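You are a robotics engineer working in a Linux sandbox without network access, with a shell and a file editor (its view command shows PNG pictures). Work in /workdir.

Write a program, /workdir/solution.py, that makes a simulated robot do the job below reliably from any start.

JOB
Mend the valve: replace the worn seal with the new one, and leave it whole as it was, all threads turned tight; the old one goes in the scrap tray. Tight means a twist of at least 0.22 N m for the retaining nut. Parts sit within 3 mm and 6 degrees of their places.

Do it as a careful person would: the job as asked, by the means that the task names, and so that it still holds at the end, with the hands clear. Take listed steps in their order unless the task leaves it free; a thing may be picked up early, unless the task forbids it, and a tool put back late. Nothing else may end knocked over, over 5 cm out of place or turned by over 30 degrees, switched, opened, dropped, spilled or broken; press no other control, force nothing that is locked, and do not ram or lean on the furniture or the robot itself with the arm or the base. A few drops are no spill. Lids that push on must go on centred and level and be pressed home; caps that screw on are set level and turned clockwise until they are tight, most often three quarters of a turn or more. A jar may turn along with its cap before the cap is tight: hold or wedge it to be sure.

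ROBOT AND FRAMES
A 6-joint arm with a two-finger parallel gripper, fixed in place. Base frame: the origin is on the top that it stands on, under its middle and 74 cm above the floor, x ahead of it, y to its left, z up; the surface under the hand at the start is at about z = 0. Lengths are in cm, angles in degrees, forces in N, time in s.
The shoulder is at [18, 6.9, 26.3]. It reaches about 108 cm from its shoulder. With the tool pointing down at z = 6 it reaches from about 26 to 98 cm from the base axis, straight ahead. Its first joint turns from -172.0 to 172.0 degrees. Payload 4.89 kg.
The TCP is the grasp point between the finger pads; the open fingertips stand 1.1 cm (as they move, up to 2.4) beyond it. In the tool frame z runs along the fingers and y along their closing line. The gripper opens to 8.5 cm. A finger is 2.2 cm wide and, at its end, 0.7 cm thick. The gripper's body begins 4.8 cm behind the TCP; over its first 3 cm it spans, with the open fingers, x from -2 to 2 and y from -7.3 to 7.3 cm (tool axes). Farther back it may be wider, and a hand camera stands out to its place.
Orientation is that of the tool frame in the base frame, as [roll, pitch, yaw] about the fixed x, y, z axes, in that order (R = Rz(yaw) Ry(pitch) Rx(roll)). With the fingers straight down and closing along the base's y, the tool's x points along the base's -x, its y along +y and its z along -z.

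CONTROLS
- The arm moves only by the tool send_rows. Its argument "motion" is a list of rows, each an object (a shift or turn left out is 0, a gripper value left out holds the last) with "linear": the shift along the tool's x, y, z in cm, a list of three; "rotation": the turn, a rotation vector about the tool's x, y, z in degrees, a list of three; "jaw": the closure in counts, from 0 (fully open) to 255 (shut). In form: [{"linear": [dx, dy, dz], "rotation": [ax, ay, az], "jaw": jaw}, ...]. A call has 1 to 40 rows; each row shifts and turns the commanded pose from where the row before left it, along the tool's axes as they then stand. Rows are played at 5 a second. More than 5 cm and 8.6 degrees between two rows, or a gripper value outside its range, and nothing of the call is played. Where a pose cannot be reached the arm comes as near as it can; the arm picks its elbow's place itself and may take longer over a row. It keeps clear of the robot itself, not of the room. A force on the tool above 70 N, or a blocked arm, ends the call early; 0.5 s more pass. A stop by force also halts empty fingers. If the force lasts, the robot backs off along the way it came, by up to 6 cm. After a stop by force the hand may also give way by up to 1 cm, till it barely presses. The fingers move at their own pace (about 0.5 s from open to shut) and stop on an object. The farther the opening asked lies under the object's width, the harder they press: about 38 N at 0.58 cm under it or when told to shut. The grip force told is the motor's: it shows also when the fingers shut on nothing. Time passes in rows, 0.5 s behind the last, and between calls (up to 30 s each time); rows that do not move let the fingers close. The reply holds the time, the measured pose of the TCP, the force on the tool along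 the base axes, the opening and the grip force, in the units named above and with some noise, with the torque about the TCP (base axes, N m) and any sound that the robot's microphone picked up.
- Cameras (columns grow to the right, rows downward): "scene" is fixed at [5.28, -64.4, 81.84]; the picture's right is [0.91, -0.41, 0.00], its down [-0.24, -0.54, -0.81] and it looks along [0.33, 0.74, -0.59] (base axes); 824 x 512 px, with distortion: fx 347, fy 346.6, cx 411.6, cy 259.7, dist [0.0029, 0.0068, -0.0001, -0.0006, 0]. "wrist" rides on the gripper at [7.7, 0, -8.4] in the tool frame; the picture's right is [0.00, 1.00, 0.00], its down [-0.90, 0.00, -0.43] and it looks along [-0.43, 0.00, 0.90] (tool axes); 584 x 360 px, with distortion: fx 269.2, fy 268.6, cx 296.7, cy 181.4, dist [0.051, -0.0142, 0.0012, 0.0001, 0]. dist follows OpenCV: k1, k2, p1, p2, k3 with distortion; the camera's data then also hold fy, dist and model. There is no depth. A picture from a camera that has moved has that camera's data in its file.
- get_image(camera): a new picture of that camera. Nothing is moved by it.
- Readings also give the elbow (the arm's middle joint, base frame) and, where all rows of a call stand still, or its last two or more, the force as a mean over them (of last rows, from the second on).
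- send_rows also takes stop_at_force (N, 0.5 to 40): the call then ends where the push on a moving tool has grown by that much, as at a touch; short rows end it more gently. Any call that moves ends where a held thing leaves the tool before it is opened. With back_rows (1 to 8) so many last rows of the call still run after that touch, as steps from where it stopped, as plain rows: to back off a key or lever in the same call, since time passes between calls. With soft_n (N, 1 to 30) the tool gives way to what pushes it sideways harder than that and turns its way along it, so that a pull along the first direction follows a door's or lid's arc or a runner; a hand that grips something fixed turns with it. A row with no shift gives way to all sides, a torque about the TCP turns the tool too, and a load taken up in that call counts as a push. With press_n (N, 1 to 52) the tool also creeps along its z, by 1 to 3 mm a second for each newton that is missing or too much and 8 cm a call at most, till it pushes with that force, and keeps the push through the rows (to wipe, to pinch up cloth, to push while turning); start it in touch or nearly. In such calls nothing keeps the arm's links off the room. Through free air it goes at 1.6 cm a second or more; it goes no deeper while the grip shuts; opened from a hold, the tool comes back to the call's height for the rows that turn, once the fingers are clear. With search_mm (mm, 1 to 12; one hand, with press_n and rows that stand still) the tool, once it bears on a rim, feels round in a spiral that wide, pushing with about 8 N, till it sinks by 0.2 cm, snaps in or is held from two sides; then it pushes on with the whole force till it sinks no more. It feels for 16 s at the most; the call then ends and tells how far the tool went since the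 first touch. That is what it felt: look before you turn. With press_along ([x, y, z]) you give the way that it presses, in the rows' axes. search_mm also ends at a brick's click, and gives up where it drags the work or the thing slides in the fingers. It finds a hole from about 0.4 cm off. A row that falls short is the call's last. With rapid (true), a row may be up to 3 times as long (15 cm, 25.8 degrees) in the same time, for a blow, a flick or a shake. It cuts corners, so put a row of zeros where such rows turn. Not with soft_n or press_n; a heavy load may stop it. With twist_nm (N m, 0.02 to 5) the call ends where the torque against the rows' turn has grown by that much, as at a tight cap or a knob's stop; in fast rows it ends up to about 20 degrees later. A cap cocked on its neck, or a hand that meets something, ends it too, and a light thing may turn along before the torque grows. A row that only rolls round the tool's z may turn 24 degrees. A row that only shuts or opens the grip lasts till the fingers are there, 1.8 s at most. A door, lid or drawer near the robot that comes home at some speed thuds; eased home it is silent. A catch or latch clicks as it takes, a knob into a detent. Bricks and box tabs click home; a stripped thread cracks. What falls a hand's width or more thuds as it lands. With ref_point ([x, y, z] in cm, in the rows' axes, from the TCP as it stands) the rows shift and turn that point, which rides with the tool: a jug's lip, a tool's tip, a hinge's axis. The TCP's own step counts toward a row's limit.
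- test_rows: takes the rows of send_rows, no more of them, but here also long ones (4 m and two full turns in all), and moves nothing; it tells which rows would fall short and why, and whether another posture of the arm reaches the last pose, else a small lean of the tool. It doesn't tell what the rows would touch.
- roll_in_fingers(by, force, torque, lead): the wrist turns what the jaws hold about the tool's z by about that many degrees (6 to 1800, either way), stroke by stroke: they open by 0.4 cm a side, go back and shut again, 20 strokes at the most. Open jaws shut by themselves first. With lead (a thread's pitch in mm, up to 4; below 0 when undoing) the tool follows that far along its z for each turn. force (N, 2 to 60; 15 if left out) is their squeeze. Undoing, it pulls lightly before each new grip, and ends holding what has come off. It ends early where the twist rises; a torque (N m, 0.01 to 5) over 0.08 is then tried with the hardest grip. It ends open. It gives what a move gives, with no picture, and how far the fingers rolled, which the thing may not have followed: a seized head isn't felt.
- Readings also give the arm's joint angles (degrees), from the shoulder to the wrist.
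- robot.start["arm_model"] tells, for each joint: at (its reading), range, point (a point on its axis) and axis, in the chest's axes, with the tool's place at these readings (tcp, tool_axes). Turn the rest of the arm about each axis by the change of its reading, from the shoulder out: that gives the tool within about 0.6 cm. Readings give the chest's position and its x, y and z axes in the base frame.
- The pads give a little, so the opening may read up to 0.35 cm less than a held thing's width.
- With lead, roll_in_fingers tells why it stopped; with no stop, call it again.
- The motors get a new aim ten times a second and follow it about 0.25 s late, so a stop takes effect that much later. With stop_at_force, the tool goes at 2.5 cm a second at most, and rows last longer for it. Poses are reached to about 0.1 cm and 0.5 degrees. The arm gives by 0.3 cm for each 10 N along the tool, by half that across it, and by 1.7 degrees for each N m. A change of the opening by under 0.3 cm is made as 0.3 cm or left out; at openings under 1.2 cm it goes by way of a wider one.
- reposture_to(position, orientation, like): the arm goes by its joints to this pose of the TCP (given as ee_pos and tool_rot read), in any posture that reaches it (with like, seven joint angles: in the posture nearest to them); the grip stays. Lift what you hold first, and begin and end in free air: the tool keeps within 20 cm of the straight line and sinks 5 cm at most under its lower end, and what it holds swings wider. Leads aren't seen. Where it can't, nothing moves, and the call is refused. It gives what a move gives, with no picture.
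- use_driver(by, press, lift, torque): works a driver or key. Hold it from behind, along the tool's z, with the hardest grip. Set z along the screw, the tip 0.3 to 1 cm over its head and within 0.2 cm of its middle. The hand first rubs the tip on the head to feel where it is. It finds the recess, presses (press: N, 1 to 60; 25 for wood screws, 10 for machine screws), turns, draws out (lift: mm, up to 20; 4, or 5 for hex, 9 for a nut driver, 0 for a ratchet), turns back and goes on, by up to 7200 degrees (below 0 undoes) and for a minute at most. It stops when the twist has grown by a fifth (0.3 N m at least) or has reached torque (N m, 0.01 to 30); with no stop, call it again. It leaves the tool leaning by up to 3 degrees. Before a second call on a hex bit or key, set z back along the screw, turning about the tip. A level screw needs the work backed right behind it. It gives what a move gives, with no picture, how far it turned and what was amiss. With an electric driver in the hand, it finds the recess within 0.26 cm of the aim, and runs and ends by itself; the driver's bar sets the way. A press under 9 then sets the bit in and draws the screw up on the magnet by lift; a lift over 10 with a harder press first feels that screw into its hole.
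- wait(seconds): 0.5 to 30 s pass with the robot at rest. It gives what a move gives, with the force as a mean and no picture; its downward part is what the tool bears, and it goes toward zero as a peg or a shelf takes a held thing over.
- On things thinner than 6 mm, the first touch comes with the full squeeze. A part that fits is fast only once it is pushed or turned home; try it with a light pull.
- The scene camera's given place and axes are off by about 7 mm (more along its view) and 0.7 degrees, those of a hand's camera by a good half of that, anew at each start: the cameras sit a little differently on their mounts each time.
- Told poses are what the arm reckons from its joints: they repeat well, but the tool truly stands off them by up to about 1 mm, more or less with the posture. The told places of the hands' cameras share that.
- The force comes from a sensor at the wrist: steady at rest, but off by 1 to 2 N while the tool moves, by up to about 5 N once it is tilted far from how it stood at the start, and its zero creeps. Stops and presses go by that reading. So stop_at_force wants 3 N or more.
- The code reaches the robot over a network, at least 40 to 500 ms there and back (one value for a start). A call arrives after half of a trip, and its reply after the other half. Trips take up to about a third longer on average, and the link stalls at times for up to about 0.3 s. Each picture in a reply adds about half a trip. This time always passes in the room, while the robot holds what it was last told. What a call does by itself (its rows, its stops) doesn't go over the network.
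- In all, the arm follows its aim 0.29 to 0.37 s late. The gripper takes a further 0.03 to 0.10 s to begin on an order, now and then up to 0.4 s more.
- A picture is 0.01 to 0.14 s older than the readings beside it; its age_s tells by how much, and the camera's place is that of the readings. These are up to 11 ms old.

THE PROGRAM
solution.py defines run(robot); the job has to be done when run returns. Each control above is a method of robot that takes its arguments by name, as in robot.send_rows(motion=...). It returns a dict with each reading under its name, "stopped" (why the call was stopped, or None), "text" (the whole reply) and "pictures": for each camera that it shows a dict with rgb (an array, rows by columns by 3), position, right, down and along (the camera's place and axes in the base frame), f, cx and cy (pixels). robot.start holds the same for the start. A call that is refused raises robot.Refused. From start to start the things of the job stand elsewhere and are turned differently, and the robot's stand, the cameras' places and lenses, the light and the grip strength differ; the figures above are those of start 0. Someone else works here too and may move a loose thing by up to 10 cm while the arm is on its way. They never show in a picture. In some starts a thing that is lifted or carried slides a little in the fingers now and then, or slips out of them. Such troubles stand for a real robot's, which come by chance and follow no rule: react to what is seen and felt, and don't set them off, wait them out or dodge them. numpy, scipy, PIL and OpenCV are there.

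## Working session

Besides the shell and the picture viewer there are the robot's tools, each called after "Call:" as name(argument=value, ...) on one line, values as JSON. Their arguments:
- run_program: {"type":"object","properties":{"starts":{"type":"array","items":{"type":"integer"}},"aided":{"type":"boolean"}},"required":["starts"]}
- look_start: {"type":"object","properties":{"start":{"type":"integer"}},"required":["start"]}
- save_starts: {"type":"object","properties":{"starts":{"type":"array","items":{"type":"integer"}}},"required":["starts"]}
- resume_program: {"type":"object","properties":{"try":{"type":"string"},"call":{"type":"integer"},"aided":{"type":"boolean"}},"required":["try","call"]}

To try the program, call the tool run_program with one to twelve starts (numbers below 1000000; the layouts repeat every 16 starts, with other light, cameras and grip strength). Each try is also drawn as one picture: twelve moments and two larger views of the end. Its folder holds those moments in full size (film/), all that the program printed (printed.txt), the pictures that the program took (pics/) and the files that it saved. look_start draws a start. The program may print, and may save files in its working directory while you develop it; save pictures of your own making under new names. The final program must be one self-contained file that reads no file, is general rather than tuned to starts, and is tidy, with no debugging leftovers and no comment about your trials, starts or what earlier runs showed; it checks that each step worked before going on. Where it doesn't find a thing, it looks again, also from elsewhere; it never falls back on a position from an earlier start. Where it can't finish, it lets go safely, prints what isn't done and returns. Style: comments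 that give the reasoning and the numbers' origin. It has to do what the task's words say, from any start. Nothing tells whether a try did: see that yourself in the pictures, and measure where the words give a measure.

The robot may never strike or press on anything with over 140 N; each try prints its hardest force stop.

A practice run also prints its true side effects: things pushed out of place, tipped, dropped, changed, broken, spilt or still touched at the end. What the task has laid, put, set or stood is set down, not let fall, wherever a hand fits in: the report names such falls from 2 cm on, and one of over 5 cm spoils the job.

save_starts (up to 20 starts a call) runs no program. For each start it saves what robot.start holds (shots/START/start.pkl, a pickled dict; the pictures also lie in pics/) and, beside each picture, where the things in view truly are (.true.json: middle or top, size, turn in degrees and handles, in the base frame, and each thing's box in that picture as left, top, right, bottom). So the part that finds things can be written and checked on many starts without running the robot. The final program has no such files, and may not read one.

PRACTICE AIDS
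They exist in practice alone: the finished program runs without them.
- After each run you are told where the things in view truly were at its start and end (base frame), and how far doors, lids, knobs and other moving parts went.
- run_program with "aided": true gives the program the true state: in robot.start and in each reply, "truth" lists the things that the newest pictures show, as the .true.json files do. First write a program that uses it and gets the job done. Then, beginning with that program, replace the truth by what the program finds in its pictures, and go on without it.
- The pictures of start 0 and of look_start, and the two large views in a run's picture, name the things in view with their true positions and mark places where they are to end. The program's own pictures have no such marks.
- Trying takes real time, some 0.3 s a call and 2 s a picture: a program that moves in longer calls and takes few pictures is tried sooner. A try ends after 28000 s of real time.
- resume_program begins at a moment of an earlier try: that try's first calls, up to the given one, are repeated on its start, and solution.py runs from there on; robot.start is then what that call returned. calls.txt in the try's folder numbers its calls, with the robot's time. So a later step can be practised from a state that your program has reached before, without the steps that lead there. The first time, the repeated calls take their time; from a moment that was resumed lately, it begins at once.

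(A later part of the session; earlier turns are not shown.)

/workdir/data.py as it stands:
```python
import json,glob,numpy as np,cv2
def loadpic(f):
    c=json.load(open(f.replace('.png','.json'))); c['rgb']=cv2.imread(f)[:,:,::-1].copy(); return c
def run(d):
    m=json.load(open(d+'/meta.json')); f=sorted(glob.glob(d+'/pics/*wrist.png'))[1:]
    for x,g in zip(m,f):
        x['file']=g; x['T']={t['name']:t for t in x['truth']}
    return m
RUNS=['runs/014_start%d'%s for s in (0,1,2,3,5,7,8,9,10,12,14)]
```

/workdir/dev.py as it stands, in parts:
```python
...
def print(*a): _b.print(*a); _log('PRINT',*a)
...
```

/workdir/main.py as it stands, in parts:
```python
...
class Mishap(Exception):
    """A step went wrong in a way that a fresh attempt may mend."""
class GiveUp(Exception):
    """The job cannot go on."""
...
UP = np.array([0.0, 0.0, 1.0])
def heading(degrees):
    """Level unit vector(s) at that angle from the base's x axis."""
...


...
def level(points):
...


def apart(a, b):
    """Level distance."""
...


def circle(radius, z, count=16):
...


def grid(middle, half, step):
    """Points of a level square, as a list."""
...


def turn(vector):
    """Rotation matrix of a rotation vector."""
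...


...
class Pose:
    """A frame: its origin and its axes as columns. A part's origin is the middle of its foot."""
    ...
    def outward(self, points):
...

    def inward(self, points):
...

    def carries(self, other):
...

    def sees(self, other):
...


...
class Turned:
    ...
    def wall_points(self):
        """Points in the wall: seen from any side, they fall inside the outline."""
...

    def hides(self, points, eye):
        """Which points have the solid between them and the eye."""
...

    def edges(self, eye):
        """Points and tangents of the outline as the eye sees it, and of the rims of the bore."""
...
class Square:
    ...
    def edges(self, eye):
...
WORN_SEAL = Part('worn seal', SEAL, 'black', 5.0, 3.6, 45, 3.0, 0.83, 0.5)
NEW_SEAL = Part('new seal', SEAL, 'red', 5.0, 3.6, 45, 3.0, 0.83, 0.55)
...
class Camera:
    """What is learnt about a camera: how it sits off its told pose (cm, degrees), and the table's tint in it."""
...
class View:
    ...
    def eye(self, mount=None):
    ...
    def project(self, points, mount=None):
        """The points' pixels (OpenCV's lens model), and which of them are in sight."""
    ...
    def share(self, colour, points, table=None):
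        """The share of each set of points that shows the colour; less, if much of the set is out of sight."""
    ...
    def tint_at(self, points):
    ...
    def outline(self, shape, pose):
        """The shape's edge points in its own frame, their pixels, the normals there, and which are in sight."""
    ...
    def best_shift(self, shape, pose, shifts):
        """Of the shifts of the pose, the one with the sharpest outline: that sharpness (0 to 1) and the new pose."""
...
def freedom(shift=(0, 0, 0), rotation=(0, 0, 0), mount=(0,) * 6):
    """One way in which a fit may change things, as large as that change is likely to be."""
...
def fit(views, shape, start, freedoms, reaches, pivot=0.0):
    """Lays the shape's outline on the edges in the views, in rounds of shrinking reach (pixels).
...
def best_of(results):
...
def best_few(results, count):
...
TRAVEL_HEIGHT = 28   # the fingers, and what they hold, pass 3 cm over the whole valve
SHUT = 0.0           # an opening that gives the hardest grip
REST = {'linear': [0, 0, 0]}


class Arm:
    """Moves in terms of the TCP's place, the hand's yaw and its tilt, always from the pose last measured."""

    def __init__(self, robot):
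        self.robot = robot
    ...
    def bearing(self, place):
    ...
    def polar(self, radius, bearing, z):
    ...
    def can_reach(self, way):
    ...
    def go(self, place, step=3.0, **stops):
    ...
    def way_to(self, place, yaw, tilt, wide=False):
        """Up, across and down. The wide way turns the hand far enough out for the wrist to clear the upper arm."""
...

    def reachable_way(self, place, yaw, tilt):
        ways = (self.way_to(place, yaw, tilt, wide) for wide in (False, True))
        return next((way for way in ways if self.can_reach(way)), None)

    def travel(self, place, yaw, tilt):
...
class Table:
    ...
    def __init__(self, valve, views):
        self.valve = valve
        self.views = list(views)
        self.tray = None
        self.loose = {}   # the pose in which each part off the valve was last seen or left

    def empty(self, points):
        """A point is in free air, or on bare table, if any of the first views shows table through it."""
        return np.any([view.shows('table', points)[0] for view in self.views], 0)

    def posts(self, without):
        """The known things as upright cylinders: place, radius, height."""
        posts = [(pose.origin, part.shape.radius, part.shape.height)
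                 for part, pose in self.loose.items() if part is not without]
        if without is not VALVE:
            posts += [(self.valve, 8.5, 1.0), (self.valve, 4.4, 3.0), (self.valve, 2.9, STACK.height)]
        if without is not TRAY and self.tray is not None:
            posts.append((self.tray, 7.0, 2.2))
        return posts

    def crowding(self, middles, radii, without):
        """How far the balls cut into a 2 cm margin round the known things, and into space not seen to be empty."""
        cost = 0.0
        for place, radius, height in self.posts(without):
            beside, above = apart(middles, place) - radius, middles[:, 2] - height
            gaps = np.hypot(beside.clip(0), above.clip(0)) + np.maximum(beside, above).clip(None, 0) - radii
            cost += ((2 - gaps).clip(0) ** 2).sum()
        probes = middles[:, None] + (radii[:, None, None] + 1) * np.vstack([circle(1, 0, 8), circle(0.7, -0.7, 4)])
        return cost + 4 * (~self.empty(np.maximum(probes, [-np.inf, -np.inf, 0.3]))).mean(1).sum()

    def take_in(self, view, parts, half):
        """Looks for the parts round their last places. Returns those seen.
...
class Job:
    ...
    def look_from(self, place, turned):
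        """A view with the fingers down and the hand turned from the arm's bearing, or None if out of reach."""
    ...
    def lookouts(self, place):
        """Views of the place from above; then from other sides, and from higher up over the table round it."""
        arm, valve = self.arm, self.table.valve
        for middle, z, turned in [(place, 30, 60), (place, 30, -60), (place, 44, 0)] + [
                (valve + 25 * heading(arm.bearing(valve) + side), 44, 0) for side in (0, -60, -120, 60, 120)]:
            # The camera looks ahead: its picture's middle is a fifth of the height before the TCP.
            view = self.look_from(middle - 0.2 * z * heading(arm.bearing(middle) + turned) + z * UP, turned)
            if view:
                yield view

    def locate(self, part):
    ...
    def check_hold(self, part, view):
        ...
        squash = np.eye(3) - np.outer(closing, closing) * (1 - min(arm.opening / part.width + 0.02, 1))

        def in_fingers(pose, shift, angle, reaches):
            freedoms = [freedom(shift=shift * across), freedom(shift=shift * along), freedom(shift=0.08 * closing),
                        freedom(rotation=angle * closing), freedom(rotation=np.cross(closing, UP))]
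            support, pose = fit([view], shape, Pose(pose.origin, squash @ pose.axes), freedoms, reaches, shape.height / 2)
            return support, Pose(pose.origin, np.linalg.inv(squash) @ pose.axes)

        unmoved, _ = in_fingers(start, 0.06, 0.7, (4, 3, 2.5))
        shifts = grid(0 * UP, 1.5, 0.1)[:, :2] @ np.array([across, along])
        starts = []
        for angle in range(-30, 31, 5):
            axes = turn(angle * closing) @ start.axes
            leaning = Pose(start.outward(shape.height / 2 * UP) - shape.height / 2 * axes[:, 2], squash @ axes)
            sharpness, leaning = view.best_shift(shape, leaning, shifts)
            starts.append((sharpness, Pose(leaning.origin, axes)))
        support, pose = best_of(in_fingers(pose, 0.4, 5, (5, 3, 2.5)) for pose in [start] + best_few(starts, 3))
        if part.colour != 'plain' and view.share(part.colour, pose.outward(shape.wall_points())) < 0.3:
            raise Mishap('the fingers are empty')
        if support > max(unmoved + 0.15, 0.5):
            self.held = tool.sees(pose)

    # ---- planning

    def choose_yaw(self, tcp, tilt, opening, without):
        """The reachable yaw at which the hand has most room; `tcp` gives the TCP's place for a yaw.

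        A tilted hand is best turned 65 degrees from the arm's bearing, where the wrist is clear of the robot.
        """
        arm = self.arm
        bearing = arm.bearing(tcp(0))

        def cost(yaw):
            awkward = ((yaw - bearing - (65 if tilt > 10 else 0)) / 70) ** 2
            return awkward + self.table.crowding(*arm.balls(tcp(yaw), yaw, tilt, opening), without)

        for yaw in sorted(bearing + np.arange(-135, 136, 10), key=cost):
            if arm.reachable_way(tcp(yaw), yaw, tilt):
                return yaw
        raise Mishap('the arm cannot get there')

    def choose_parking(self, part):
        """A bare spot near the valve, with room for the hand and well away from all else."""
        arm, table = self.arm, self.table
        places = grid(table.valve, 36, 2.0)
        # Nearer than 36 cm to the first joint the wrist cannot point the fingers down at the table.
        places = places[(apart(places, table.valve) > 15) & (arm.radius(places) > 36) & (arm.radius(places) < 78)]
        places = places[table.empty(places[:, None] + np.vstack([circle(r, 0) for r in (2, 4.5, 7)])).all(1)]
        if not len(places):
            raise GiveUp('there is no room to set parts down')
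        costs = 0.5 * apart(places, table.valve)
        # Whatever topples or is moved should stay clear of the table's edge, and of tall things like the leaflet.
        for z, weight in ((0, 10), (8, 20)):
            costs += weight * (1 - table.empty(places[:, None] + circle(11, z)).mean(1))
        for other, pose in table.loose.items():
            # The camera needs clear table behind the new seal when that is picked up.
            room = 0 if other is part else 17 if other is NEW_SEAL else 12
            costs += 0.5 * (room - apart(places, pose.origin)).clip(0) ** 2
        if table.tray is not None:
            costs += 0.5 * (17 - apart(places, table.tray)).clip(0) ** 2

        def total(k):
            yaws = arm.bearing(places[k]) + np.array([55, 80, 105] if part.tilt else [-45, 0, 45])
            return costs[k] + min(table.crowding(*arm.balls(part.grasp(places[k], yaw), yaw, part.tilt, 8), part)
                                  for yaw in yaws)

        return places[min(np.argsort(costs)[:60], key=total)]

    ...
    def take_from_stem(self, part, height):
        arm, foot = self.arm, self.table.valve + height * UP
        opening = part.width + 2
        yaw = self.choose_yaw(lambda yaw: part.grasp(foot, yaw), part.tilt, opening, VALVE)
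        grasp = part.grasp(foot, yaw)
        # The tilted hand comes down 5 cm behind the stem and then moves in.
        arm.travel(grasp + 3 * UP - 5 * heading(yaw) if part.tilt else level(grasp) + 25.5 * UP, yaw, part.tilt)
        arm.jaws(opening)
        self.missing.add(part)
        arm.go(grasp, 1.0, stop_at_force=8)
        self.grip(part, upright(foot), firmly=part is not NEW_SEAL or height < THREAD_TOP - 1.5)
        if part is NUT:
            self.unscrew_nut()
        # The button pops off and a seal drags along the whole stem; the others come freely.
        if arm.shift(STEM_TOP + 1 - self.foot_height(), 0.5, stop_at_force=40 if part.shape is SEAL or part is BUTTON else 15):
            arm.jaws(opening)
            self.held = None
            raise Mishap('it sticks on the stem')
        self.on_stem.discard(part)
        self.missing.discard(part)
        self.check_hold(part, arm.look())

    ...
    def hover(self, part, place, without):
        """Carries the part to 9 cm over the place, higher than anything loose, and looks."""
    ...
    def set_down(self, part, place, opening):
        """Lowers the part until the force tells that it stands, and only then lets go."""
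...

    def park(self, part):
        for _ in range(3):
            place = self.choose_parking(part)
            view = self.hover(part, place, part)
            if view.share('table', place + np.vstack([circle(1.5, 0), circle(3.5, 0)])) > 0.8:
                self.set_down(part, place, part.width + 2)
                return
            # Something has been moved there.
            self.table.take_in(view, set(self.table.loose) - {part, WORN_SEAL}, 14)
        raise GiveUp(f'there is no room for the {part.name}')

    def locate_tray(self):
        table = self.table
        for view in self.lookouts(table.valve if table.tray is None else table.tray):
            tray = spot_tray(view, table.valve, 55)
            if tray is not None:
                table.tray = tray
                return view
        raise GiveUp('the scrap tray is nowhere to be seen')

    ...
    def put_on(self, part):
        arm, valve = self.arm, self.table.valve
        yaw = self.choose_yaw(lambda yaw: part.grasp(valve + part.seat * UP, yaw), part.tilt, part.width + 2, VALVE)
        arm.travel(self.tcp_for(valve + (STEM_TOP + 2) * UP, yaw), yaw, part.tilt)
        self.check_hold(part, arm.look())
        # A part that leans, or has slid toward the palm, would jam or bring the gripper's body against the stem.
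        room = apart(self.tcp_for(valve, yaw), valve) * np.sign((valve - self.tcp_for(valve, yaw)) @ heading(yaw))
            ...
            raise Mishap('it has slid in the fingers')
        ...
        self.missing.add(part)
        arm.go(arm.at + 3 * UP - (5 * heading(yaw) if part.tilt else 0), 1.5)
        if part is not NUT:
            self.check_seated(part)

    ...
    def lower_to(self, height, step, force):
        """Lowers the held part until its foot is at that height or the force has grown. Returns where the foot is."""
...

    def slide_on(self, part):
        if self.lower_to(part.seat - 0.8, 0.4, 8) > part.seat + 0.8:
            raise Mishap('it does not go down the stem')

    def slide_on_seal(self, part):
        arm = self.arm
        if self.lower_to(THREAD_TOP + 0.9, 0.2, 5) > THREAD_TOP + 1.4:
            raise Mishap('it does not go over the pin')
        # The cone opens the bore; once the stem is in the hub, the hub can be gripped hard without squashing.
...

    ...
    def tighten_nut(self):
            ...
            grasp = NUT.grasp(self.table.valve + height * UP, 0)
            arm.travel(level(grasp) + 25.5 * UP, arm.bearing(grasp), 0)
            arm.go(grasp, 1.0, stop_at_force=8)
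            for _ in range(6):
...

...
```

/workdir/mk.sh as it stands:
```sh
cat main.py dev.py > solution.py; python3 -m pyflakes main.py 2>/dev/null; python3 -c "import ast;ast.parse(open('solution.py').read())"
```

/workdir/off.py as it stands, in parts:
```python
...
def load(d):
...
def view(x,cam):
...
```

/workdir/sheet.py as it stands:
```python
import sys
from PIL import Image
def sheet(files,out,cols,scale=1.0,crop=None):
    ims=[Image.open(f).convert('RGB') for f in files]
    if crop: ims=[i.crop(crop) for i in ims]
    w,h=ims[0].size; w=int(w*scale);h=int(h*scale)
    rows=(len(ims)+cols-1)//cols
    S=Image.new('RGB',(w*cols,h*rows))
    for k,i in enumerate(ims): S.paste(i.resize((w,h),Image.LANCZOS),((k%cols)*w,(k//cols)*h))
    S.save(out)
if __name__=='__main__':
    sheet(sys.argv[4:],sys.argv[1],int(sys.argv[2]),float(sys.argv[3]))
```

```bash
cd /workdir && grep -A30 "===== float put" runs/020_start38/log.txt | cut -c1-150; grep -A22 "===== piston put" runs/020_start38/log.txt | cut -c1-170 | tail -10;  grep -A22 "===== float put" runs/020_start32/log.txt | cut -c1-170 | tail -11; grep -A22 "===== piston park" runs/020_start33/log.txt | cut -c1-170;  grep -B8 -A14 "PRINT retaining" runs/020_start33/log.txt | cut -c1-170; python3 -c "
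import json;m=json.load(open('runs/020_start33/meta.json'));print([x for x in m if x['part']=='piston'][1]['truth'][1])"
```

```text
===== float put_on
200 locate/jaws 584.0 [33.67, 48.08, 24.15] F [0.7, 2.2, -0.5] Tz 0.04 w 8.43   
201 test would fall short: row 5, 6 (row 5: the arm would meet the robot's body; short by 5.5 cm and 13.0 degrees; no c
202 test would fall short: row 12, 13 (row 12: the arm would meet the robot's body; short by 5.1 cm and 0.0 degrees; no
203 test would fall short: row 6, 7, 8 (row 6: the arm would meet the robot's body; short by 7.1 cm and 28.0 degrees; n
204 test would fall short: row 16, 17, 18 (row 16: the arm would meet the robot's body; short by 0.7 cm and 0.0 degrees
205 test would fall short: row 4, 5, 6, 7 (row 4: the arm would meet the robot's body; short by 2.7 cm and 7.0 degrees;
206 test would fall short: row 13, 14, 15 (row 13: the arm would meet the robot's body; short by 4.5 cm and 0.0 degrees
208 lookouts/look_from 590.7 [29.94, 54.92, 44.02] F [1.1, 0.1, -0.8] Tz -0.01 w 8.43   
209 look ['look_from', 'look']
211 lookouts/look_from 593.7 [42.19, 36.6, 43.97] F [1.7, 0.2, -0.6] Tz -0.02 w 8.43   
212 look ['look_from', 'look']
214 lookouts/look_from 596.8 [30.86, 15.35, 44.02] F [1.3, 0.3, -0.8] Tz -0.05 w 8.43   
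215 look ['look_from', 'look']
217 lookouts/look_from 601.6 [8.34, 51.46, 44.12] F [0.6, 0.7, -0.6] Tz -0.01 w 8.43   
218 look ['look_from', 'look']
219 test would fall short: row 3, 4, 5 (row 3: the arm would meet the robot's body; short by 4.9 cm and 3.0 degrees; an
220 test would fall short: row 6, 7, 8 (row 6: the arm would meet the robot's body; short by 3.2 cm and 0.0 degrees; an
PRINT Stopped: the float is nowhere to be seen. Not done: put on the float; put on the retaining nut; tighten the retaining nut; put on the flush butt
221 withdraw/shift 603.6 [8.36, 51.45, 44.12] F [1.3, 0.1, -0.9] Tz -0.02 w 8.43   
cpu 12.784044463999999
160 put_on/travel 500.1 [23.19, 40.05, 25.5] F [-0.3, 2.0, 3.4] Tz -0.19 w 5.41 ([0.5, 0.2, -0.8], 1)  
161 look ['put_on', 'look']
## hold piston ([0.16, -0.0, 0.02], 'lean', 1.0, 1)
162 bring/put_on 502.1 [22.84, 39.93, 24.18] F [-0.8, 1.2, 3.0] Tz -0.12 w 5.41 ([0.6, 0.2, -0.9], 1)  
163 lower_to/shift 507.3 [22.86, 39.98, 16.07] F [2.2, 3.0, 1.5] Tz -0.17 w 5.41 ([0.5, 0.1, -0.9], 0)  stopped in row 23: the force on the tool changed b
PRINT piston: it does not go down the stem; trying again
164 make_safe/shift 513.2 [22.85, 39.94, 28.05] F [-0.7, 1.4, 2.3] Tz -0.18 w 5.41 ([0.5, 0.2, -0.9], 1)  
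165 look ['make_safe', 'look']
## hold piston ([0.11, -0.01, 0.06], 'lean', 0.0, 1)
## park [12.0, 32.0, 0.0]
## yaw -25 crowd 3.3
183 put_on/travel 530.8 [54.11, -23.39, 24.48] F [-0.6, 1.5, -1.6] Tz -0.02 w 5.75 ([0.2, -0.3, -0.6], 0)  
184 look ['put_on', 'look']
## hold float ([0.14, -0.12, -0.0], 'lean', 1.0, 0)
185 bring/put_on 532.9 [53.94, -23.06, 23.22] F [-0.2, 1.4, -1.7] Tz -0.03 w 5.75 ([0.3, -0.3, -0.6], 1)  
186 lower_to/shift 537.8 [54.03, -23.12, 15.78] F [2.6, -0.8, -3.1] Tz -0.01 w 5.75 ([0.3, -0.3, -0.6], 1)  stopped in row 21: the force on the tool changed b
PRINT float: it does not go down the stem; trying again
187 make_safe/shift 544.0 [53.92, -23.02, 28.09] F [-0.7, 1.3, -1.9] Tz 0.01 w 5.75 ([0.3, -0.3, -0.6], 1)  
188 look ['make_safe', 'look']
## hold float ([0.05, -0.15, 0.01], 'lean', 0.0, 1)
## park [-2.0, -18.0, 0.0]
===== piston park
## yaw 65 crowd 4.7
105 take_from_stem/travel 387.8 [53.35, 1.63, 13.02] F [0.6, 0.0, -0.2] Tz 0.06 w 7.81   
106 take_from_stem/jaws 389.6 [53.34, 1.62, 13.02] F [0.6, -0.1, -0.2] Tz 0.05 w 7.39   
107 take_from_stem/go 393.1 [54.85, 6.41, 9.97] F [0.1, -0.2, -0.4] Tz 0.01 w 7.39   
## grip piston ([0.01, 0.0, 0.0], 'lean', 0.0, 0)
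108 grip/jaws 395.0 [54.88, 6.39, 9.99] F [0.4, -0.4, -0.6] Tz 0.06 w 5.24   
109 take_from_stem/shift 402.2 [54.93, 6.38, 24.34] F [0.2, -0.4, -1.2] Tz -0.01 w 5.24 ([0.2, 0.4, -0.7], 0)  
110 look ['take_from_stem', 'look']
## hold piston ([-0.05, -0.0, -0.05], 'lean', 0.0, 0)
## park [-24.0, 20.0, 0.0]
## yaw 55 crowd 0.7
113 hover/travel 409.1 [31.07, 26.24, 12.37] F [0.9, 0.1, -1.0] Tz 0.06 w 5.19 ([-0.1, 0.2, -1.2], 8)  
114 look ['hover', 'look']
## hold piston ([0.03, -0.05, 0.03], 'lean', 4.0, 8)
115 park/set_down 413.5 [31.0, 26.86, 6.25] F [0.6, -0.1, -1.6] Tz 0.04 w 5.19 ([0.0, 0.0, -1.2], 5)  
116 set_down/shift 416.6 [31.08, 26.82, 3.98] F [1.5, -0.6, -0.3] Tz 0.14 w 5.19 ([0.0, 0.1, -1.2], 4)  stopped in row 12: the force on the tool changed b
117 set_down/jaws 418.4 [31.08, 26.84, 3.98] F [1.3, -0.3, -0.2] Tz 0.12 w 7.44 ([0.0, 0.1, -1.4], 0)  
118 set_down/shift 420.7 [31.01, 26.82, 11.94] F [0.7, -0.2, -1.1] Tz 0.07 w 7.44   
===== worn seal scrap
## yaw 45 crowd 11.0
121 take_from_stem/travel 427.6 [51.47, 2.12, 11.19] F [0.0, 0.2, -0.2] Tz -0.01 w 7.44   
122 take_from_stem/jaws 429.3 [51.46, 2.13, 11.19] F [0.0, 0.0, -0.3] Tz 0.01 w 5.63   
52 unscrew_nut/roll 223.1 [55.0, 6.82, 18.73] F [0.2, -0.2, -0.7] Tz -0.02 w 7.08  ['fingers rolled: -720.0'] 
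53 unscrew_nut/roll 285.4 [55.05, 6.78, 19.58] F [-0.1, -0.1, -1.5] Tz -0.03 w 4.64  ['fingers rolled: -720.0'] it has come off its thread and is still held
54 take_from_stem/shift 288.6 [55.15, 6.8, 23.67] F [0.4, 0.1, -1.0] Tz -0.04 w 4.64 ([-0.0, 0.0, -1.3], 1)  
55 look ['take_from_stem', 'look']
## hold retaining nut ([0.04, 0.0, 0.02], 'lean', 0.0, 1)
## park [-14.0, 6.0, 0.0]
## yaw -5 crowd 1.7
58 hover/travel 296.2 [40.99, 12.74, 18.66] F [-0.6, 0.4, -0.5] Tz -0.01 w 0.0 ([-1.7, -1.4, -17.3], 0) ['heard: thud'] stopped in row 25: the held thing left the tool; t
PRINT retaining nut: it slipped out of the fingers; trying again
59 make_safe/shift 301.2 [40.95, 12.77, 27.96] F [-0.1, 0.2, -0.9] Tz -0.04 w 0.0 ([-1.7, -1.5, -26.6], 0)  
60 look ['make_safe', 'look']
61 make_safe/jaws 303.8 [40.95, 12.77, 27.95] F [-0.1, 0.2, -1.0] Tz -0.04 w 6.84   
62 make_safe/shift 305.4 [40.95, 12.77, 27.95] F [-0.1, 0.2, -1.0] Tz -0.03 w 6.84   
## yaw 25 crowd 16.0
65 side_view/travel 309.0 [44.54, -0.78, 24.13] F [-0.2, 0.3, -0.1] Tz -0.03 w 6.84   
66 side_view/jaws 310.8 [44.53, -0.78, 24.14] F [-0.1, 0.4, 0.1] Tz -0.04 w 8.51   
67 look ['side_view', 'look']
## height retaining nut None [0.0, 2.7]
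68 locate/jaws 312.8 [44.53, -0.78, 24.14] F [-0.2, 0.4, 0.1] Tz -0.04 w 8.51   
70 lookouts/look_from 315.8 [52.8, 1.26, 30.03] F [-0.2, -0.2, -0.9] Tz -0.02 w 8.51   
71 look ['look_from', 'look']
## locate retaining nut [39.27, 11.34, 0.0] ([-0.03, 0.04, -0.07], 'lean', 0.0, 0)
## yaw -5 crowd 1.7
{'name': 'piston', 'centre': [31.0, 26.4, 11.2], 'size': [5.8, 5.8, 5.2], 'yaw': 28.0, 'tilt': 8, 'foot_top_z': [8.1, 14.3]}
```

```bash
cd /workdir && python3 - <<'EOF'
from off import *
fs=[]
for d,part,ks in (('runs/020_start34','retaining nut',[1]),('runs/020_start35','new seal',[2,3]),('runs/020_start43','float',[4]),('runs/020_start33','piston',[0,1])):
    m=[x for x in load(d) if x['part']==part]
    fs+=[m[k]['file'] for k in ks]; print([m[k]['who'] for k in ks])
import os; os.system('python3 sheet.py v/s.png 2 1 '+' '.join(fs))
EOF
```

```text
[['hover', 'look']]
[['take_from_table', 'look'], ['put_on', 'look']]
[['put_on', 'look']]
[['take_from_stem', 'look'], ['hover', 'look']]
```

View /workdir/v/s.png

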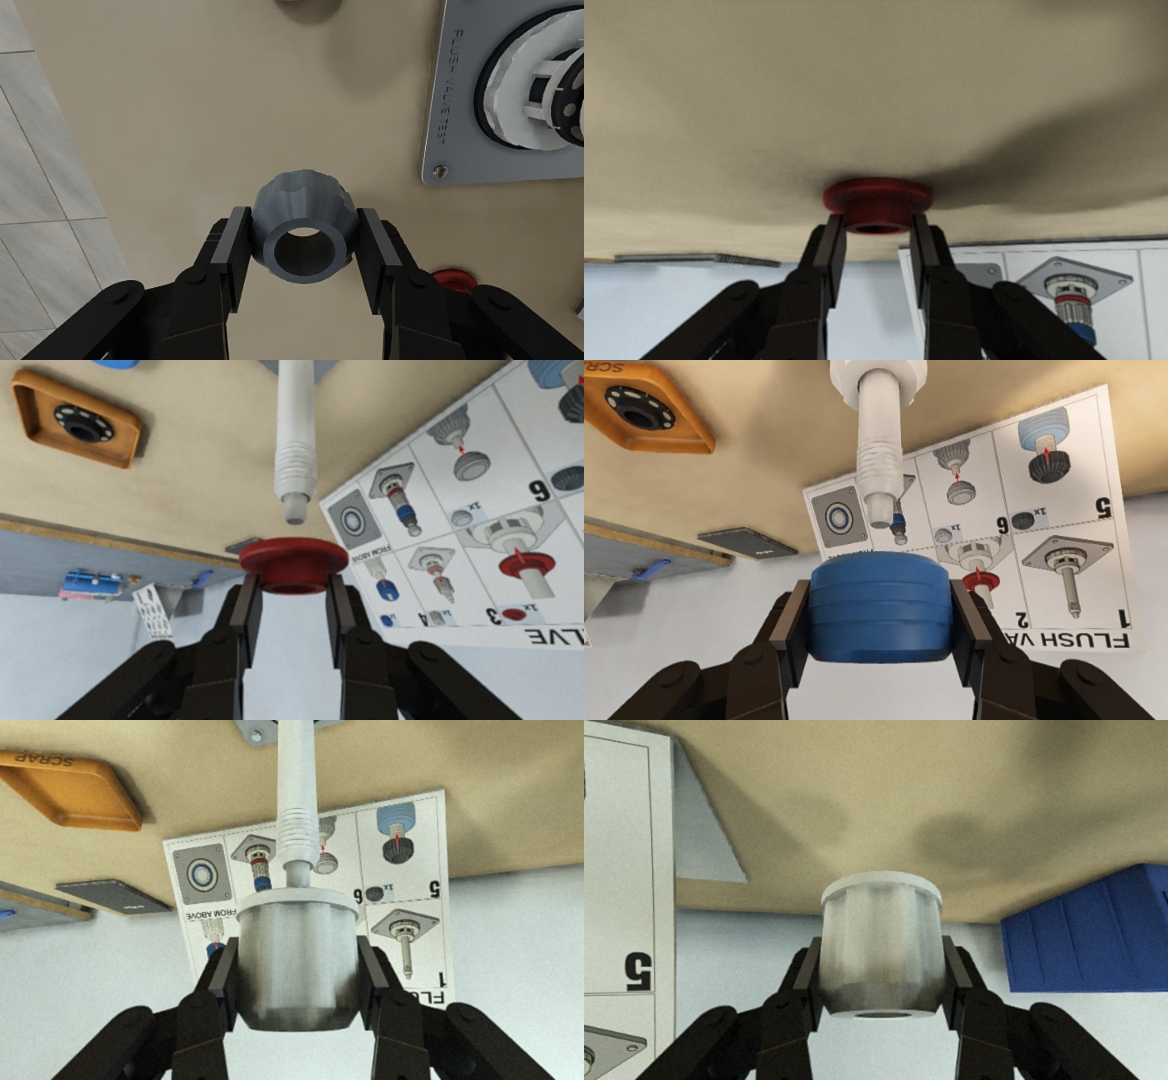

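```bash
cd /workdir && grep -B10 -A12 "PRINT new seal" runs/020_start37/log.txt | cut -c1-170; cat > t10.py <<'EOF'
from off import *
from scipy.spatial.transform import Rotation as R
tiles=[]
for d in ['runs/020_start%d'%s for s in (32,35,39,40,41,43)]:
    for x in [x for x in load(d) if x['part']=='new seal' and x['held']][:2]:
        cam=M.Camera(); cam.mount=np.array(x['mount']); cam.tint=np.array(x['tint']); v=view(x,cam)
        tool=M.Pose(np.array(x['ee']),R.from_euler('xyz',x['rot'],degrees=True).as_matrix())
        closing=tool.axes[:,1]; part=M.NEW_SEAL
        squash = np.eye(3) - np.outer(closing, closing) * (1 - min(x['w'] / part.width + 0.02, 1))
        p=M.Pose(np.array(x['T']['new seal']['centre'])-0.8*M.UP,squash)
        _,px,_,seen=v.outline(part.shape,p)
        im=cv2.resize(cv2.imread(x['file'])[150:260,210:390],None,fx=2.2,fy=2.2,interpolation=cv2.INTER_CUBIC); im=np.clip(im*1.6,0,255).astype(np.uint8)
        for q in px[seen]: cv2.circle(im,tuple(((q+0.5-[210,150])*2.2).astype(int).tolist()),1,(0,255,0),-1)
        cv2.putText(im,'%s w%.2f %s'%(d[-2:],x['w'],x['T']['new seal']['size']),(3,12),0,0.45,(255,255,255),1); tiles.append(im)
cv2.imwrite('v/s.png',np.vstack([np.hstack(tiles[i:i+3]) for i in range(0,12,3)]))
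EOF
python3 t10.py
```

```text
119 look ['look_from', 'look']
## locate new seal [67.93, -8.61, 0.0] ([0.03, -0.01, 0.0], 'lean', 0.0, 0)
## yaw 35 crowd 2.1
122 take_from_table/travel 429.6 [64.6, -10.42, 9.93] F [-1.5, 0.9, -0.6] Tz -0.14 w 8.52   
123 look ['take_from_table', 'look']
124 take_from_table/jaws 431.4 [64.6, -10.41, 9.94] F [-1.5, 0.8, -0.6] Tz -0.14 w 5.59   
125 take_from_table/go 435.4 [67.19, -8.93, 3.07] F [-2.0, 1.3, -0.8] Tz -0.2 w 5.59   
## grip new seal ([0.03, 0.02, 0.0], 'lean', 0.0, 0)
126 grip/jaws 436.9 [67.18, -8.94, 3.1] F [-2.1, 0.9, -0.2] Tz -0.19 w 3.17   
127 look ['take_from_table', 'look']
PRINT new seal: the fingers are empty; trying again
128 make_safe/shift 448.3 [67.28, -8.87, 28.01] F [-1.6, 1.2, -1.5] Tz -0.2 w 3.17 ([0.8, 0.4, -2.3], 0)  
129 look ['make_safe', 'look']
## hold new seal ([-0.08, -0.0, 0.01], 'lean', 0.0, 0)
## park [18.0, 4.0, 0.0]
## yaw 75 crowd 1.0
132 hover/travel 452.9 [67.84, 0.03, 12.03] F [-2.1, 0.6, -0.3] Tz -0.24 w 3.17 ([0.3, 0.9, -2.3], 0)  
133 look ['hover', 'look']
## hold new seal ([-0.05, -0.06, -0.07], 'lean', 0.0, 0)
134 park/set_down 456.8 [67.65, -0.1, 5.56] F [-1.6, 0.1, -0.5] Tz -0.2 w 3.17 ([0.2, 0.8, -2.3], 0)  
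135 set_down/shift 460.0 [67.72, -0.11, 3.03] F [-1.4, 0.5, -0.6] Tz -0.17 w 3.17 ([0.2, 0.8, -2.1], 0)  stopped in row 13: the force on the tool changed b
136 set_down/jaws 461.5 [67.72, -0.11, 3.03] F [-1.4, 0.4, -0.3] Tz -0.18 w 5.64 ([0.2, 0.8, -2.2], 0)  
137 set_down/shift 463.6 [67.69, 0.03, 11.06] F [-1.8, 0.7, -0.4] Tz -0.2 w 5.64   
```

View /workdir/v/s.png

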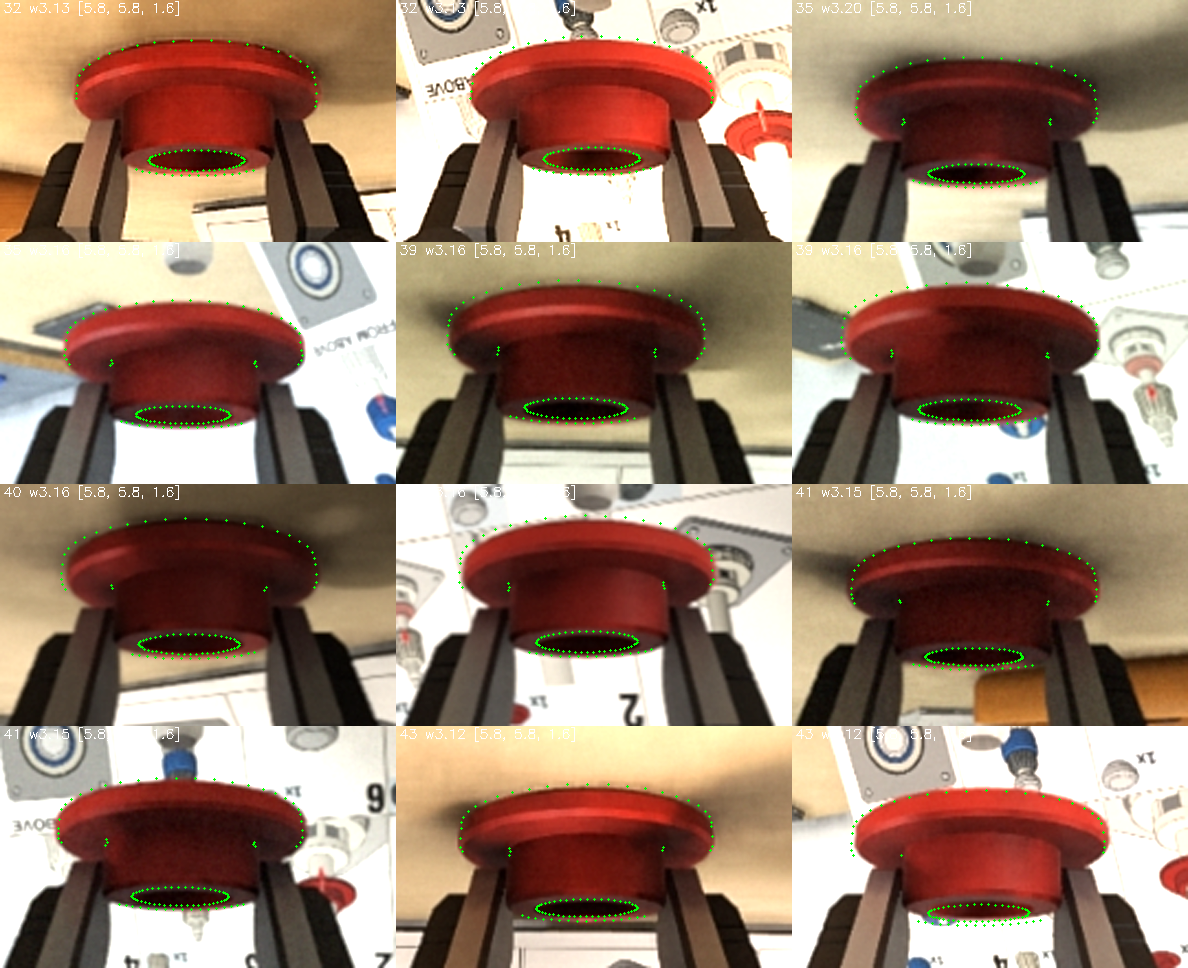

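```bash
cd /workdir && cat > t11.py <<'EOF'
from off import *
import sys
from scipy.spatial.transform import Rotation as R
PARTS={p.name:p for p in (M.WORN_SEAL,M.NEW_SEAL,M.PISTON,M.FLOAT,M.NUT,M.BUTTON)}
rows=[]
for d in sorted(glob.glob('runs/020_*')):
    last=None
    for x in load(d):
        if not x['held'] or x['w']<1.2 or x['who'][0] in ('look_from','side_view'): continue
        part=PARTS[x['part']]; shape=part.shape
        cam=M.Camera(); cam.mount=np.array(x['mount']); cam.tint=np.array(x['tint']); v=view(x,cam)
        tool=M.Pose(np.array(x['ee']),R.from_euler('xyz',x['rot'],degrees=True).as_matrix())
        across,closing,along=tool.axes.T
        held=M.Pose(np.array(x['held'][0]),np.array(x['held'][1])); start=tool.carries(held)
        squash = np.eye(3) - np.outer(closing, closing) * (1 - min(x['w'] / part.width + 0.02, 1))
        def in_fingers(pose, shift, angle, reaches):
            freedoms = [M.freedom(shift=shift * across), M.freedom(shift=shift * along), M.freedom(shift=0.08 * closing),
                        M.freedom(rotation=angle * closing), M.freedom(rotation=np.cross(closing, M.UP))]
            support, pose = M.fit([v], shape, M.Pose(pose.origin, squash @ pose.axes), freedoms, reaches, shape.height / 2)
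            return support, M.Pose(pose.origin, np.linalg.inv(squash) @ pose.axes)
        un,_=in_fingers(start, 0.06, 0.7, (4, 3, 2.5))
        shifts = M.grid(0 * M.UP, 1.5, 0.1)[:, :2] @ np.array([across, along]); starts=[]
        for angle in range(-30, 31, 5):
            axes = M.turn(angle * closing) @ start.axes
            leaning = M.Pose(start.outward(shape.height / 2 * M.UP) - shape.height / 2 * axes[:, 2], squash @ axes)
            sharpness, leaning = v.best_shift(shape, leaning, shifts)
            starts.append((sharpness, M.Pose(leaning.origin, axes)))
        sup,pose=M.best_of(in_fingers(p, 0.4, 5, (5, 3, 2.5)) for p in [start]+M.best_few(starts,3))
        pts,px,nr,seen=v.outline(shape,M.Pose(start.origin,squash@start.axes))
        px2=v.project(M.Pose(pose.origin,squash@pose.axes).outward(pts))[0]
        dn=np.sqrt((((px2-px)*nr).sum(1)[seen]**2).mean())
        c=shape.height/2*M.UP; dc=np.linalg.norm(v.project(pose.outward(c))[0]-v.project(start.outward(c))[0])
        t=x['T'][part.name]; err=np.linalg.norm(start.outward(c)-t['centre'])
        rows.append((part.name,d[-2:],x['who'][0][:9],un,sup,dn,dc,v.share(part.colour,start.outward(shape.wall_points())),v.share(part.colour,pose.outward(shape.wall_points())),err,t['tilt']))
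pickle.dump(rows,open('hold.pkl','wb'))
for n in PARTS:
    r=[x for x in rows if x[0]==n]; a=np.array([x[3:] for x in r],float)
    print(n,len(r),'cols un sup dn dc share0 share1 err tilt'); print(np.round(np.percentile(a,[0,10,50,90,100],axis=0),2))
    for x in r:
        if x[5]>3 and x[4]>x[3]+0.1: print('   ',x[1],x[2],np.round(x[3:],2))
EOF
python3 t11.py
```

```text
worn seal 18 cols un sup dn dc share0 share1 err tilt
[[ 0.14  0.52  0.92  0.22  0.32  0.    0.19  0.  ]
 [ 0.15  0.61  4.74  0.6   0.4   0.23  0.19  0.  ]
 [ 0.37  0.68  5.71  1.55  0.51  0.59  0.26  0.  ]
 [ 0.46  0.76 13.7  12.11  0.6   0.74  0.34  1.  ]
 [ 0.49  0.88 41.26 48.09  0.6   0.81  0.38  1.  ]]
    32 take_from [0.38 0.68 5.65 2.12 0.37 0.32 0.19 0.  ]
    32 hover [0.4  0.68 5.7  2.44 0.46 0.51 0.23 0.  ]
    33 take_from [0.45 0.76 5.72 2.28 0.51 0.54 0.2  1.  ]
    35 take_from [0.43 0.74 5.72 1.01 0.42 0.81 0.33 1.  ]
    35 hover [ 0.49  0.88 30.51 34.44  0.51  0.    0.22  1.  ]
    37 take_from [0.14 0.65 4.74 0.71 0.5  0.58 0.32 0.  ]
    37 hover [0.34 0.67 4.73 0.22 0.45 0.5  0.33 0.  ]
    38 take_from [0.23 0.63 5.92 1.71 0.6  0.65 0.38 0.  ]
    38 hover [0.16 0.68 5.52 1.35 0.6  0.73 0.26 0.  ]
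    39 take_from [0.37 0.68 5.75 1.06 0.55 0.65 0.26 0.  ]
    39 hover [0.3  0.63 5.63 0.35 0.6  0.77 0.25 0.  ]
    40 take_from [ 0.22  0.73 41.26 48.09  0.51  0.    0.34  0.  ]
    40 hover [0.15 0.56 5.17 1.55 0.46 0.57 0.34 0.  ]
    41 take_from [0.45 0.74 6.5  2.54 0.51 0.65 0.19 0.  ]
    41 hover [0.42 0.72 6.09 2.34 0.51 0.65 0.22 0.  ]
    43 take_from [0.36 0.76 5.89 1.1  0.32 0.46 0.24 0.  ]
    43 hover [0.41 0.7  5.61 1.55 0.45 0.68 0.28 0.  ]
new seal 41 cols un sup dn dc share0 share1 err tilt
[[5.400e-01 5.900e-01 2.400e-01 1.200e-01 8.100e-01 5.000e-02 0.000e+00
  0.000e+00]
 [5.700e-01 6.400e-01 3.400e-01 3.300e-01 8.800e-01 8.400e-01 3.000e-02
  0.000e+00]
 [6.600e-01 7.300e-01 5.810e+00 3.700e+00 9.600e-01 9.200e-01 9.000e-02
  0.000e+00]
 [7.500e-01 7.800e-01 7.290e+00 5.500e+00 1.000e+00 9.700e-01 2.800e-01
  7.000e+00]
 [7.900e-01 9.200e-01 3.372e+01 3.739e+01 1.000e+00 1.000e+00 5.100e-01
  9.000e+00]]
    35 put_on [0.57 0.73 5.81 3.94 1.   0.92 0.06 1.  ]
    35 put_on [0.55 0.75 5.98 4.15 0.96 0.92 0.08 0.  ]
    35 take_from [0.64 0.75 6.68 4.73 1.   0.96 0.06 0.  ]
    35 put_on [0.6  0.75 6.58 5.03 0.96 0.96 0.06 0.  ]
    35 put_on [0.59 0.72 5.62 3.7  0.96 0.96 0.08 0.  ]
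    37 take_from [ 0.62  0.92 33.72 37.39  1.    0.05  0.08  0.  ]
    37 make_safe [0.54 0.65 6.32 4.49 0.96 0.96 0.08 0.  ]
    38 take_from [0.6  0.76 5.32 2.9  0.96 0.93 0.17 0.  ]
    38 put_on [0.68 0.85 5.19 2.85 0.82 0.9  0.23 0.  ]
    39 take_from [0.59 0.76 7.34 5.5  0.93 0.81 0.05 0.  ]
    40 take_from [0.55 0.71 6.31 4.18 0.96 0.96 0.09 0.  ]
    41 put_on [0.61 0.73 6.34 4.18 0.96 0.89 0.15 0.  ]
piston 32 cols un sup dn dc share0 share1 err tilt
[[0.29 0.67 0.63 0.61 0.31 0.31 0.01 0.  ]
 [0.56 0.69 0.83 0.8  0.34 0.39 0.04 0.  ]
 [0.68 0.75 1.43 1.37 0.76 0.75 0.09 0.  ]
 [0.78 0.81 2.16 2.47 1.   1.   0.14 1.  ]
 [0.81 0.85 9.6  8.7  1.   1.   0.46 8.  ]]
    33 hover [0.29 0.82 9.6  8.7  0.83 0.94 0.46 8.  ]
float 48 cols un sup dn dc share0 share1 err tilt
[[0.48 0.88 0.08 0.07 0.94 0.92 0.03 0.  ]
 [0.57 0.93 0.22 0.34 1.   1.   0.06 0.  ]
 [0.86 0.96 1.18 1.05 1.   1.   0.13 0.  ]
 [0.96 0.97 2.18 2.09 1.   1.   0.24 1.  ]
 [0.97 0.97 2.94 3.12 1.   1.   0.27 1.  ]]
retaining nut 33 cols un sup dn dc share0 share1 err tilt
[[0.26 0.73 0.19 0.06 1.   1.   0.04 0.  ]
 [0.7  0.76 0.41 0.24 1.   1.   0.05 0.  ]
 [0.77 0.81 0.96 1.18 1.   1.   0.12 1.  ]
 [0.82 0.85 2.78 2.76 1.   1.   0.28 2.  ]
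 [0.86 0.89 4.73 4.96 1.   1.   0.32 2.  ]]
    32 hover [0.67 0.77 3.14 3.23 1.   1.   0.31 1.  ]
    34 take_from [0.26 0.76 4.73 4.96 1.   1.   0.32 1.  ]
flush button 31 cols un sup dn dc share0 share1 err tilt
[[0.48 0.59 0.36 0.09 0.72 0.69 0.03 0.  ]
 [0.6  0.67 0.47 0.34 0.83 0.83 0.04 0.  ]
 [0.73 0.79 0.85 0.9  0.92 0.92 0.07 0.  ]
 [0.78 0.81 1.44 1.79 0.94 0.94 0.12 0.  ]
 [0.8  0.84 8.38 4.08 0.97 1.   0.16 1.  ]]
    40 hover [0.48 0.59 8.38 4.08 0.92 1.   0.08 0.  ]
```

```bash
cd /workdir && cat > ed.py <<'EOF'
class Ed:
    def __init__(s,f='main.py'): s.f=f; s.s=open(f).read()
    def rep(s,a,b):
        assert s.s.count(a)==1,(s.s.count(a),a)
        s.s=s.s.replace(a,b)
    def between(s,a,b,new):
        assert s.s.count(a)==1,(s.s.count(a),a)
        i=s.s.index(a); j=s.s.index(b,i); s.s=s.s[:i]+new+s.s[j:]
    def save(s): open(s.f,'w').write(s.s)
EOF
cp main.py main_v1.py; python3 - <<'EOF'
from ed import Ed
e=Ed()
e.rep("from scipy.spatial.transform import Rotation\n","from scipy.spatial import ConvexHull\nfrom scipy.spatial.transform import Rotation\n")
e.between("        unmoved, _ = in_fingers(start, 0.06","    # ---- planning",'''        def coloured(pose):
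            return part.colour == 'plain' or view.share(part.colour, pose.outward(shape.wall_points())) > 0.4

        unmoved, _ = in_fingers(start, 0.12, 1, (4, 3, 2.5))
        if unmoved > 0.5 and coloured(start):
            return
        shifts = grid(0 * UP, 1.5, 0.1)[:, :2] @ np.array([across, along])
        starts = []
        for angle in range(-30, 31, 5):
            axes = turn(angle * closing) @ start.axes
            leaning = Pose(start.outward(shape.height / 2 * UP) - shape.height / 2 * axes[:, 2], squash @ axes)
            sharpness, leaning = view.best_shift(shape, leaning, shifts)
            starts.append((sharpness, Pose(leaning.origin, axes)))
        results = [in_fingers(pose, 0.4, 5, (5, 3, 2.5)) for pose in [start] + best_few(starts, 4)]
        support, pose = best_of(result for result in results if coloured(result[1]))
        if pose is None:
            raise Mishap('the fingers are empty')
        # A ring's rims are easily taken for one another, so only a much better match counts as a slide.
        if support > max(1.5 * unmoved, 0.5):
            self.held = tool.sees(pose)

''')
e.rep('''    def reachable_way(self, place, yaw, tilt):
        ways = (self.way_to(place, yaw, tilt, wide) for wide in (False, True))
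        return next((way for way in ways if self.can_reach(way)), None)
''','''    def reachable_way(self, place, yaw, tilt, onward=()):
        """A way to the place from whose end the `onward` places are in reach as well, or None."""
        ways = (self.way_to(place, yaw, tilt, wide) for wide in (False, True))
        return next((way for way in ways if self.can_reach(way + [(point, yaw, tilt) for point in onward])), None)
''')
e.rep('''            if arm.reachable_way(tcp(yaw), yaw, tilt):
                return yaw
''','''            # The hand has to get there from behind, and to rise straight up from there.
            place = tcp(yaw)
            if arm.reachable_way(place + approach(yaw, tilt), yaw, tilt, [place, level(place) + TRAVEL_HEIGHT * UP]):
                return yaw
''')
e.rep('''REST = {'linear': [0, 0, 0]}
''','''REST = {'linear': [0, 0, 0]}


def approach(yaw, tilt):
    """The offset from which the hand comes to the stem: from above, and 5 cm from behind if it is tilted."""
    return 3 * UP - 5 * heading(yaw) if tilt > 10 else 7.5 * UP
''')
e.rep('''        # The tilted hand comes down 5 cm behind the stem and then moves in.
        arm.travel(grasp + 3 * UP - 5 * heading(yaw) if part.tilt else level(grasp) + 25.5 * UP, yaw, part.tilt)
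''','''        arm.travel(grasp + approach(yaw, part.tilt), yaw, part.tilt)
''')
e.rep("        arm.go(arm.at + 3 * UP - (5 * heading(yaw) if part.tilt else 0), 1.5)\n","        arm.go(arm.at + approach(yaw, part.tilt), 1.5)\n")
e.rep("            arm.travel(level(grasp) + 25.5 * UP, arm.bearing(grasp), 0)\n","            arm.travel(grasp + approach(0, 0), arm.bearing(grasp), 0)\n")
e.rep('''        self.loose = {}   # the pose in which each part off the valve was last seen or left
''','''        self.loose = {}   # the pose in which each part off the valve was last seen or left
        self.taken = []   # places that turned out not to be bare
        ground = grid(valve, 50, 2.0)
        self.edges = ConvexHull(ground[self.empty(ground[:, None] + circle(3, 0, 8)).all(1), :2]).equations
''')
e.rep('''    def posts(self, without):''','''    def beyond_edge(self, points):
        """No table shows through such points, but nothing stands there either."""
        return (points[..., :2] @ self.edges[:, :2].T + self.edges[:, 2] > 0).any(-1)

    def posts(self, without):''')
e.rep('''        return cost + 4 * (~self.empty(np.maximum(probes, [-np.inf, -np.inf, 0.3]))).mean(1).sum()
''','''        probes[..., 2] = probes[..., 2].clip(0.3)
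        return cost + 4 * (~self.empty(probes) & ~self.beyond_edge(probes)).mean(1).sum()
''')
e.rep('''            view = self.look_from(middle - 0.2 * z * heading(arm.bearing(middle) + turned) + z * UP, turned)
            if view:
                yield view
''','''            over = middle - 0.2 * z * heading(arm.bearing(middle) + turned)
            # Near the base the raised arm would meet the robot's body; the wide lens sees it from farther out too.
            for nearest in (36, 44, 52):
                view = self.look_from(arm.polar(np.clip(arm.radius(over), nearest, 85), arm.bearing(over), z), turned)
                if view:
                    yield view
                    break
''')
e.between("    def park(self, part):","    def locate_tray",'''    def park(self, part):
        table = self.table
        for _ in range(4):
            place = self.choose_parking(part)
            view = self.hover(part, place, part)
            held = self.arm.tool.carries(self.held)
            spot = place + np.vstack([circle(1.5, 0), circle(3.5, 0)])
            spot = spot[~part.shape.hides(held.inward(spot), held.inward(view.eye().origin))]
            # The arm's shadow may be tinted, so the spot is compared with the table right round it as well.
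            if max(view.share('table', spot), view.share('table', spot, view.tint_at(place + circle(6, 0)))) > 0.7:
                self.set_down(part, place, part.width + 2)
                return
            table.taken.append(place)
            table.take_in(view, set(table.loose) - {part, WORN_SEAL}, 14)
        raise GiveUp(f'there is no room for the {part.name}')

''')
e.between("        costs = 0.5 * apart(places, table.valve)","        def total(k):",'''        costs = 0.02 * apart(places, table.valve) ** 2
        # Whatever topples or is moved should stay clear of the table's edge, and of tall things like the leaflet.
        for radius, z, weight in ((11, 0, 10), (14, 8, 40)):
            ring = places[:, None] + circle(radius, z)
            costs += weight * (~table.empty(ring) & ~(table.beyond_edge(ring) & (z > 0))).mean(1)
        # The camera needs clear table behind the new seal when that is picked up.
        others = [(pose.origin, 16 if other is NEW_SEAL else 11.5) for other, pose in table.loose.items() if other is not part]
        others += [(place, 12) for place in table.taken] + ([] if table.tray is None else [(table.tray, 16)])
        for place, room in others:
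            costs += 0.5 * (room - apart(places, place)).clip(0) ** 2

''')
e.between("    def slide_on(self, part):","    def slide_on_seal",'''    def slide_on(self, part):
        # The bore is only 0.04 cm wider than the stem. At each stop the hand gives way toward the stem's axis.
        for _ in range(6):
            if self.lower_to(part.seat - 0.8, 0.4, 8) < part.seat + 0.8:
                return
        raise Mishap('it does not go down the stem')

''')
e.save()
EOF
python3 t7.py; sh mk.sh; grep -n "" runs/020_start43/calls.txt | sed -n 183,190p | cut -c1-150
```

```text
183:183 569.0 s send_rows
184:184 569.3 s get_image
185:185 571.6 s send_rows
186:186 574.2 s send_rows
187:187 578.4 s send_rows
188:188 578.8 s get_image
189:189 579.8 s test_rows
190:190 580.1 s test_rows
```

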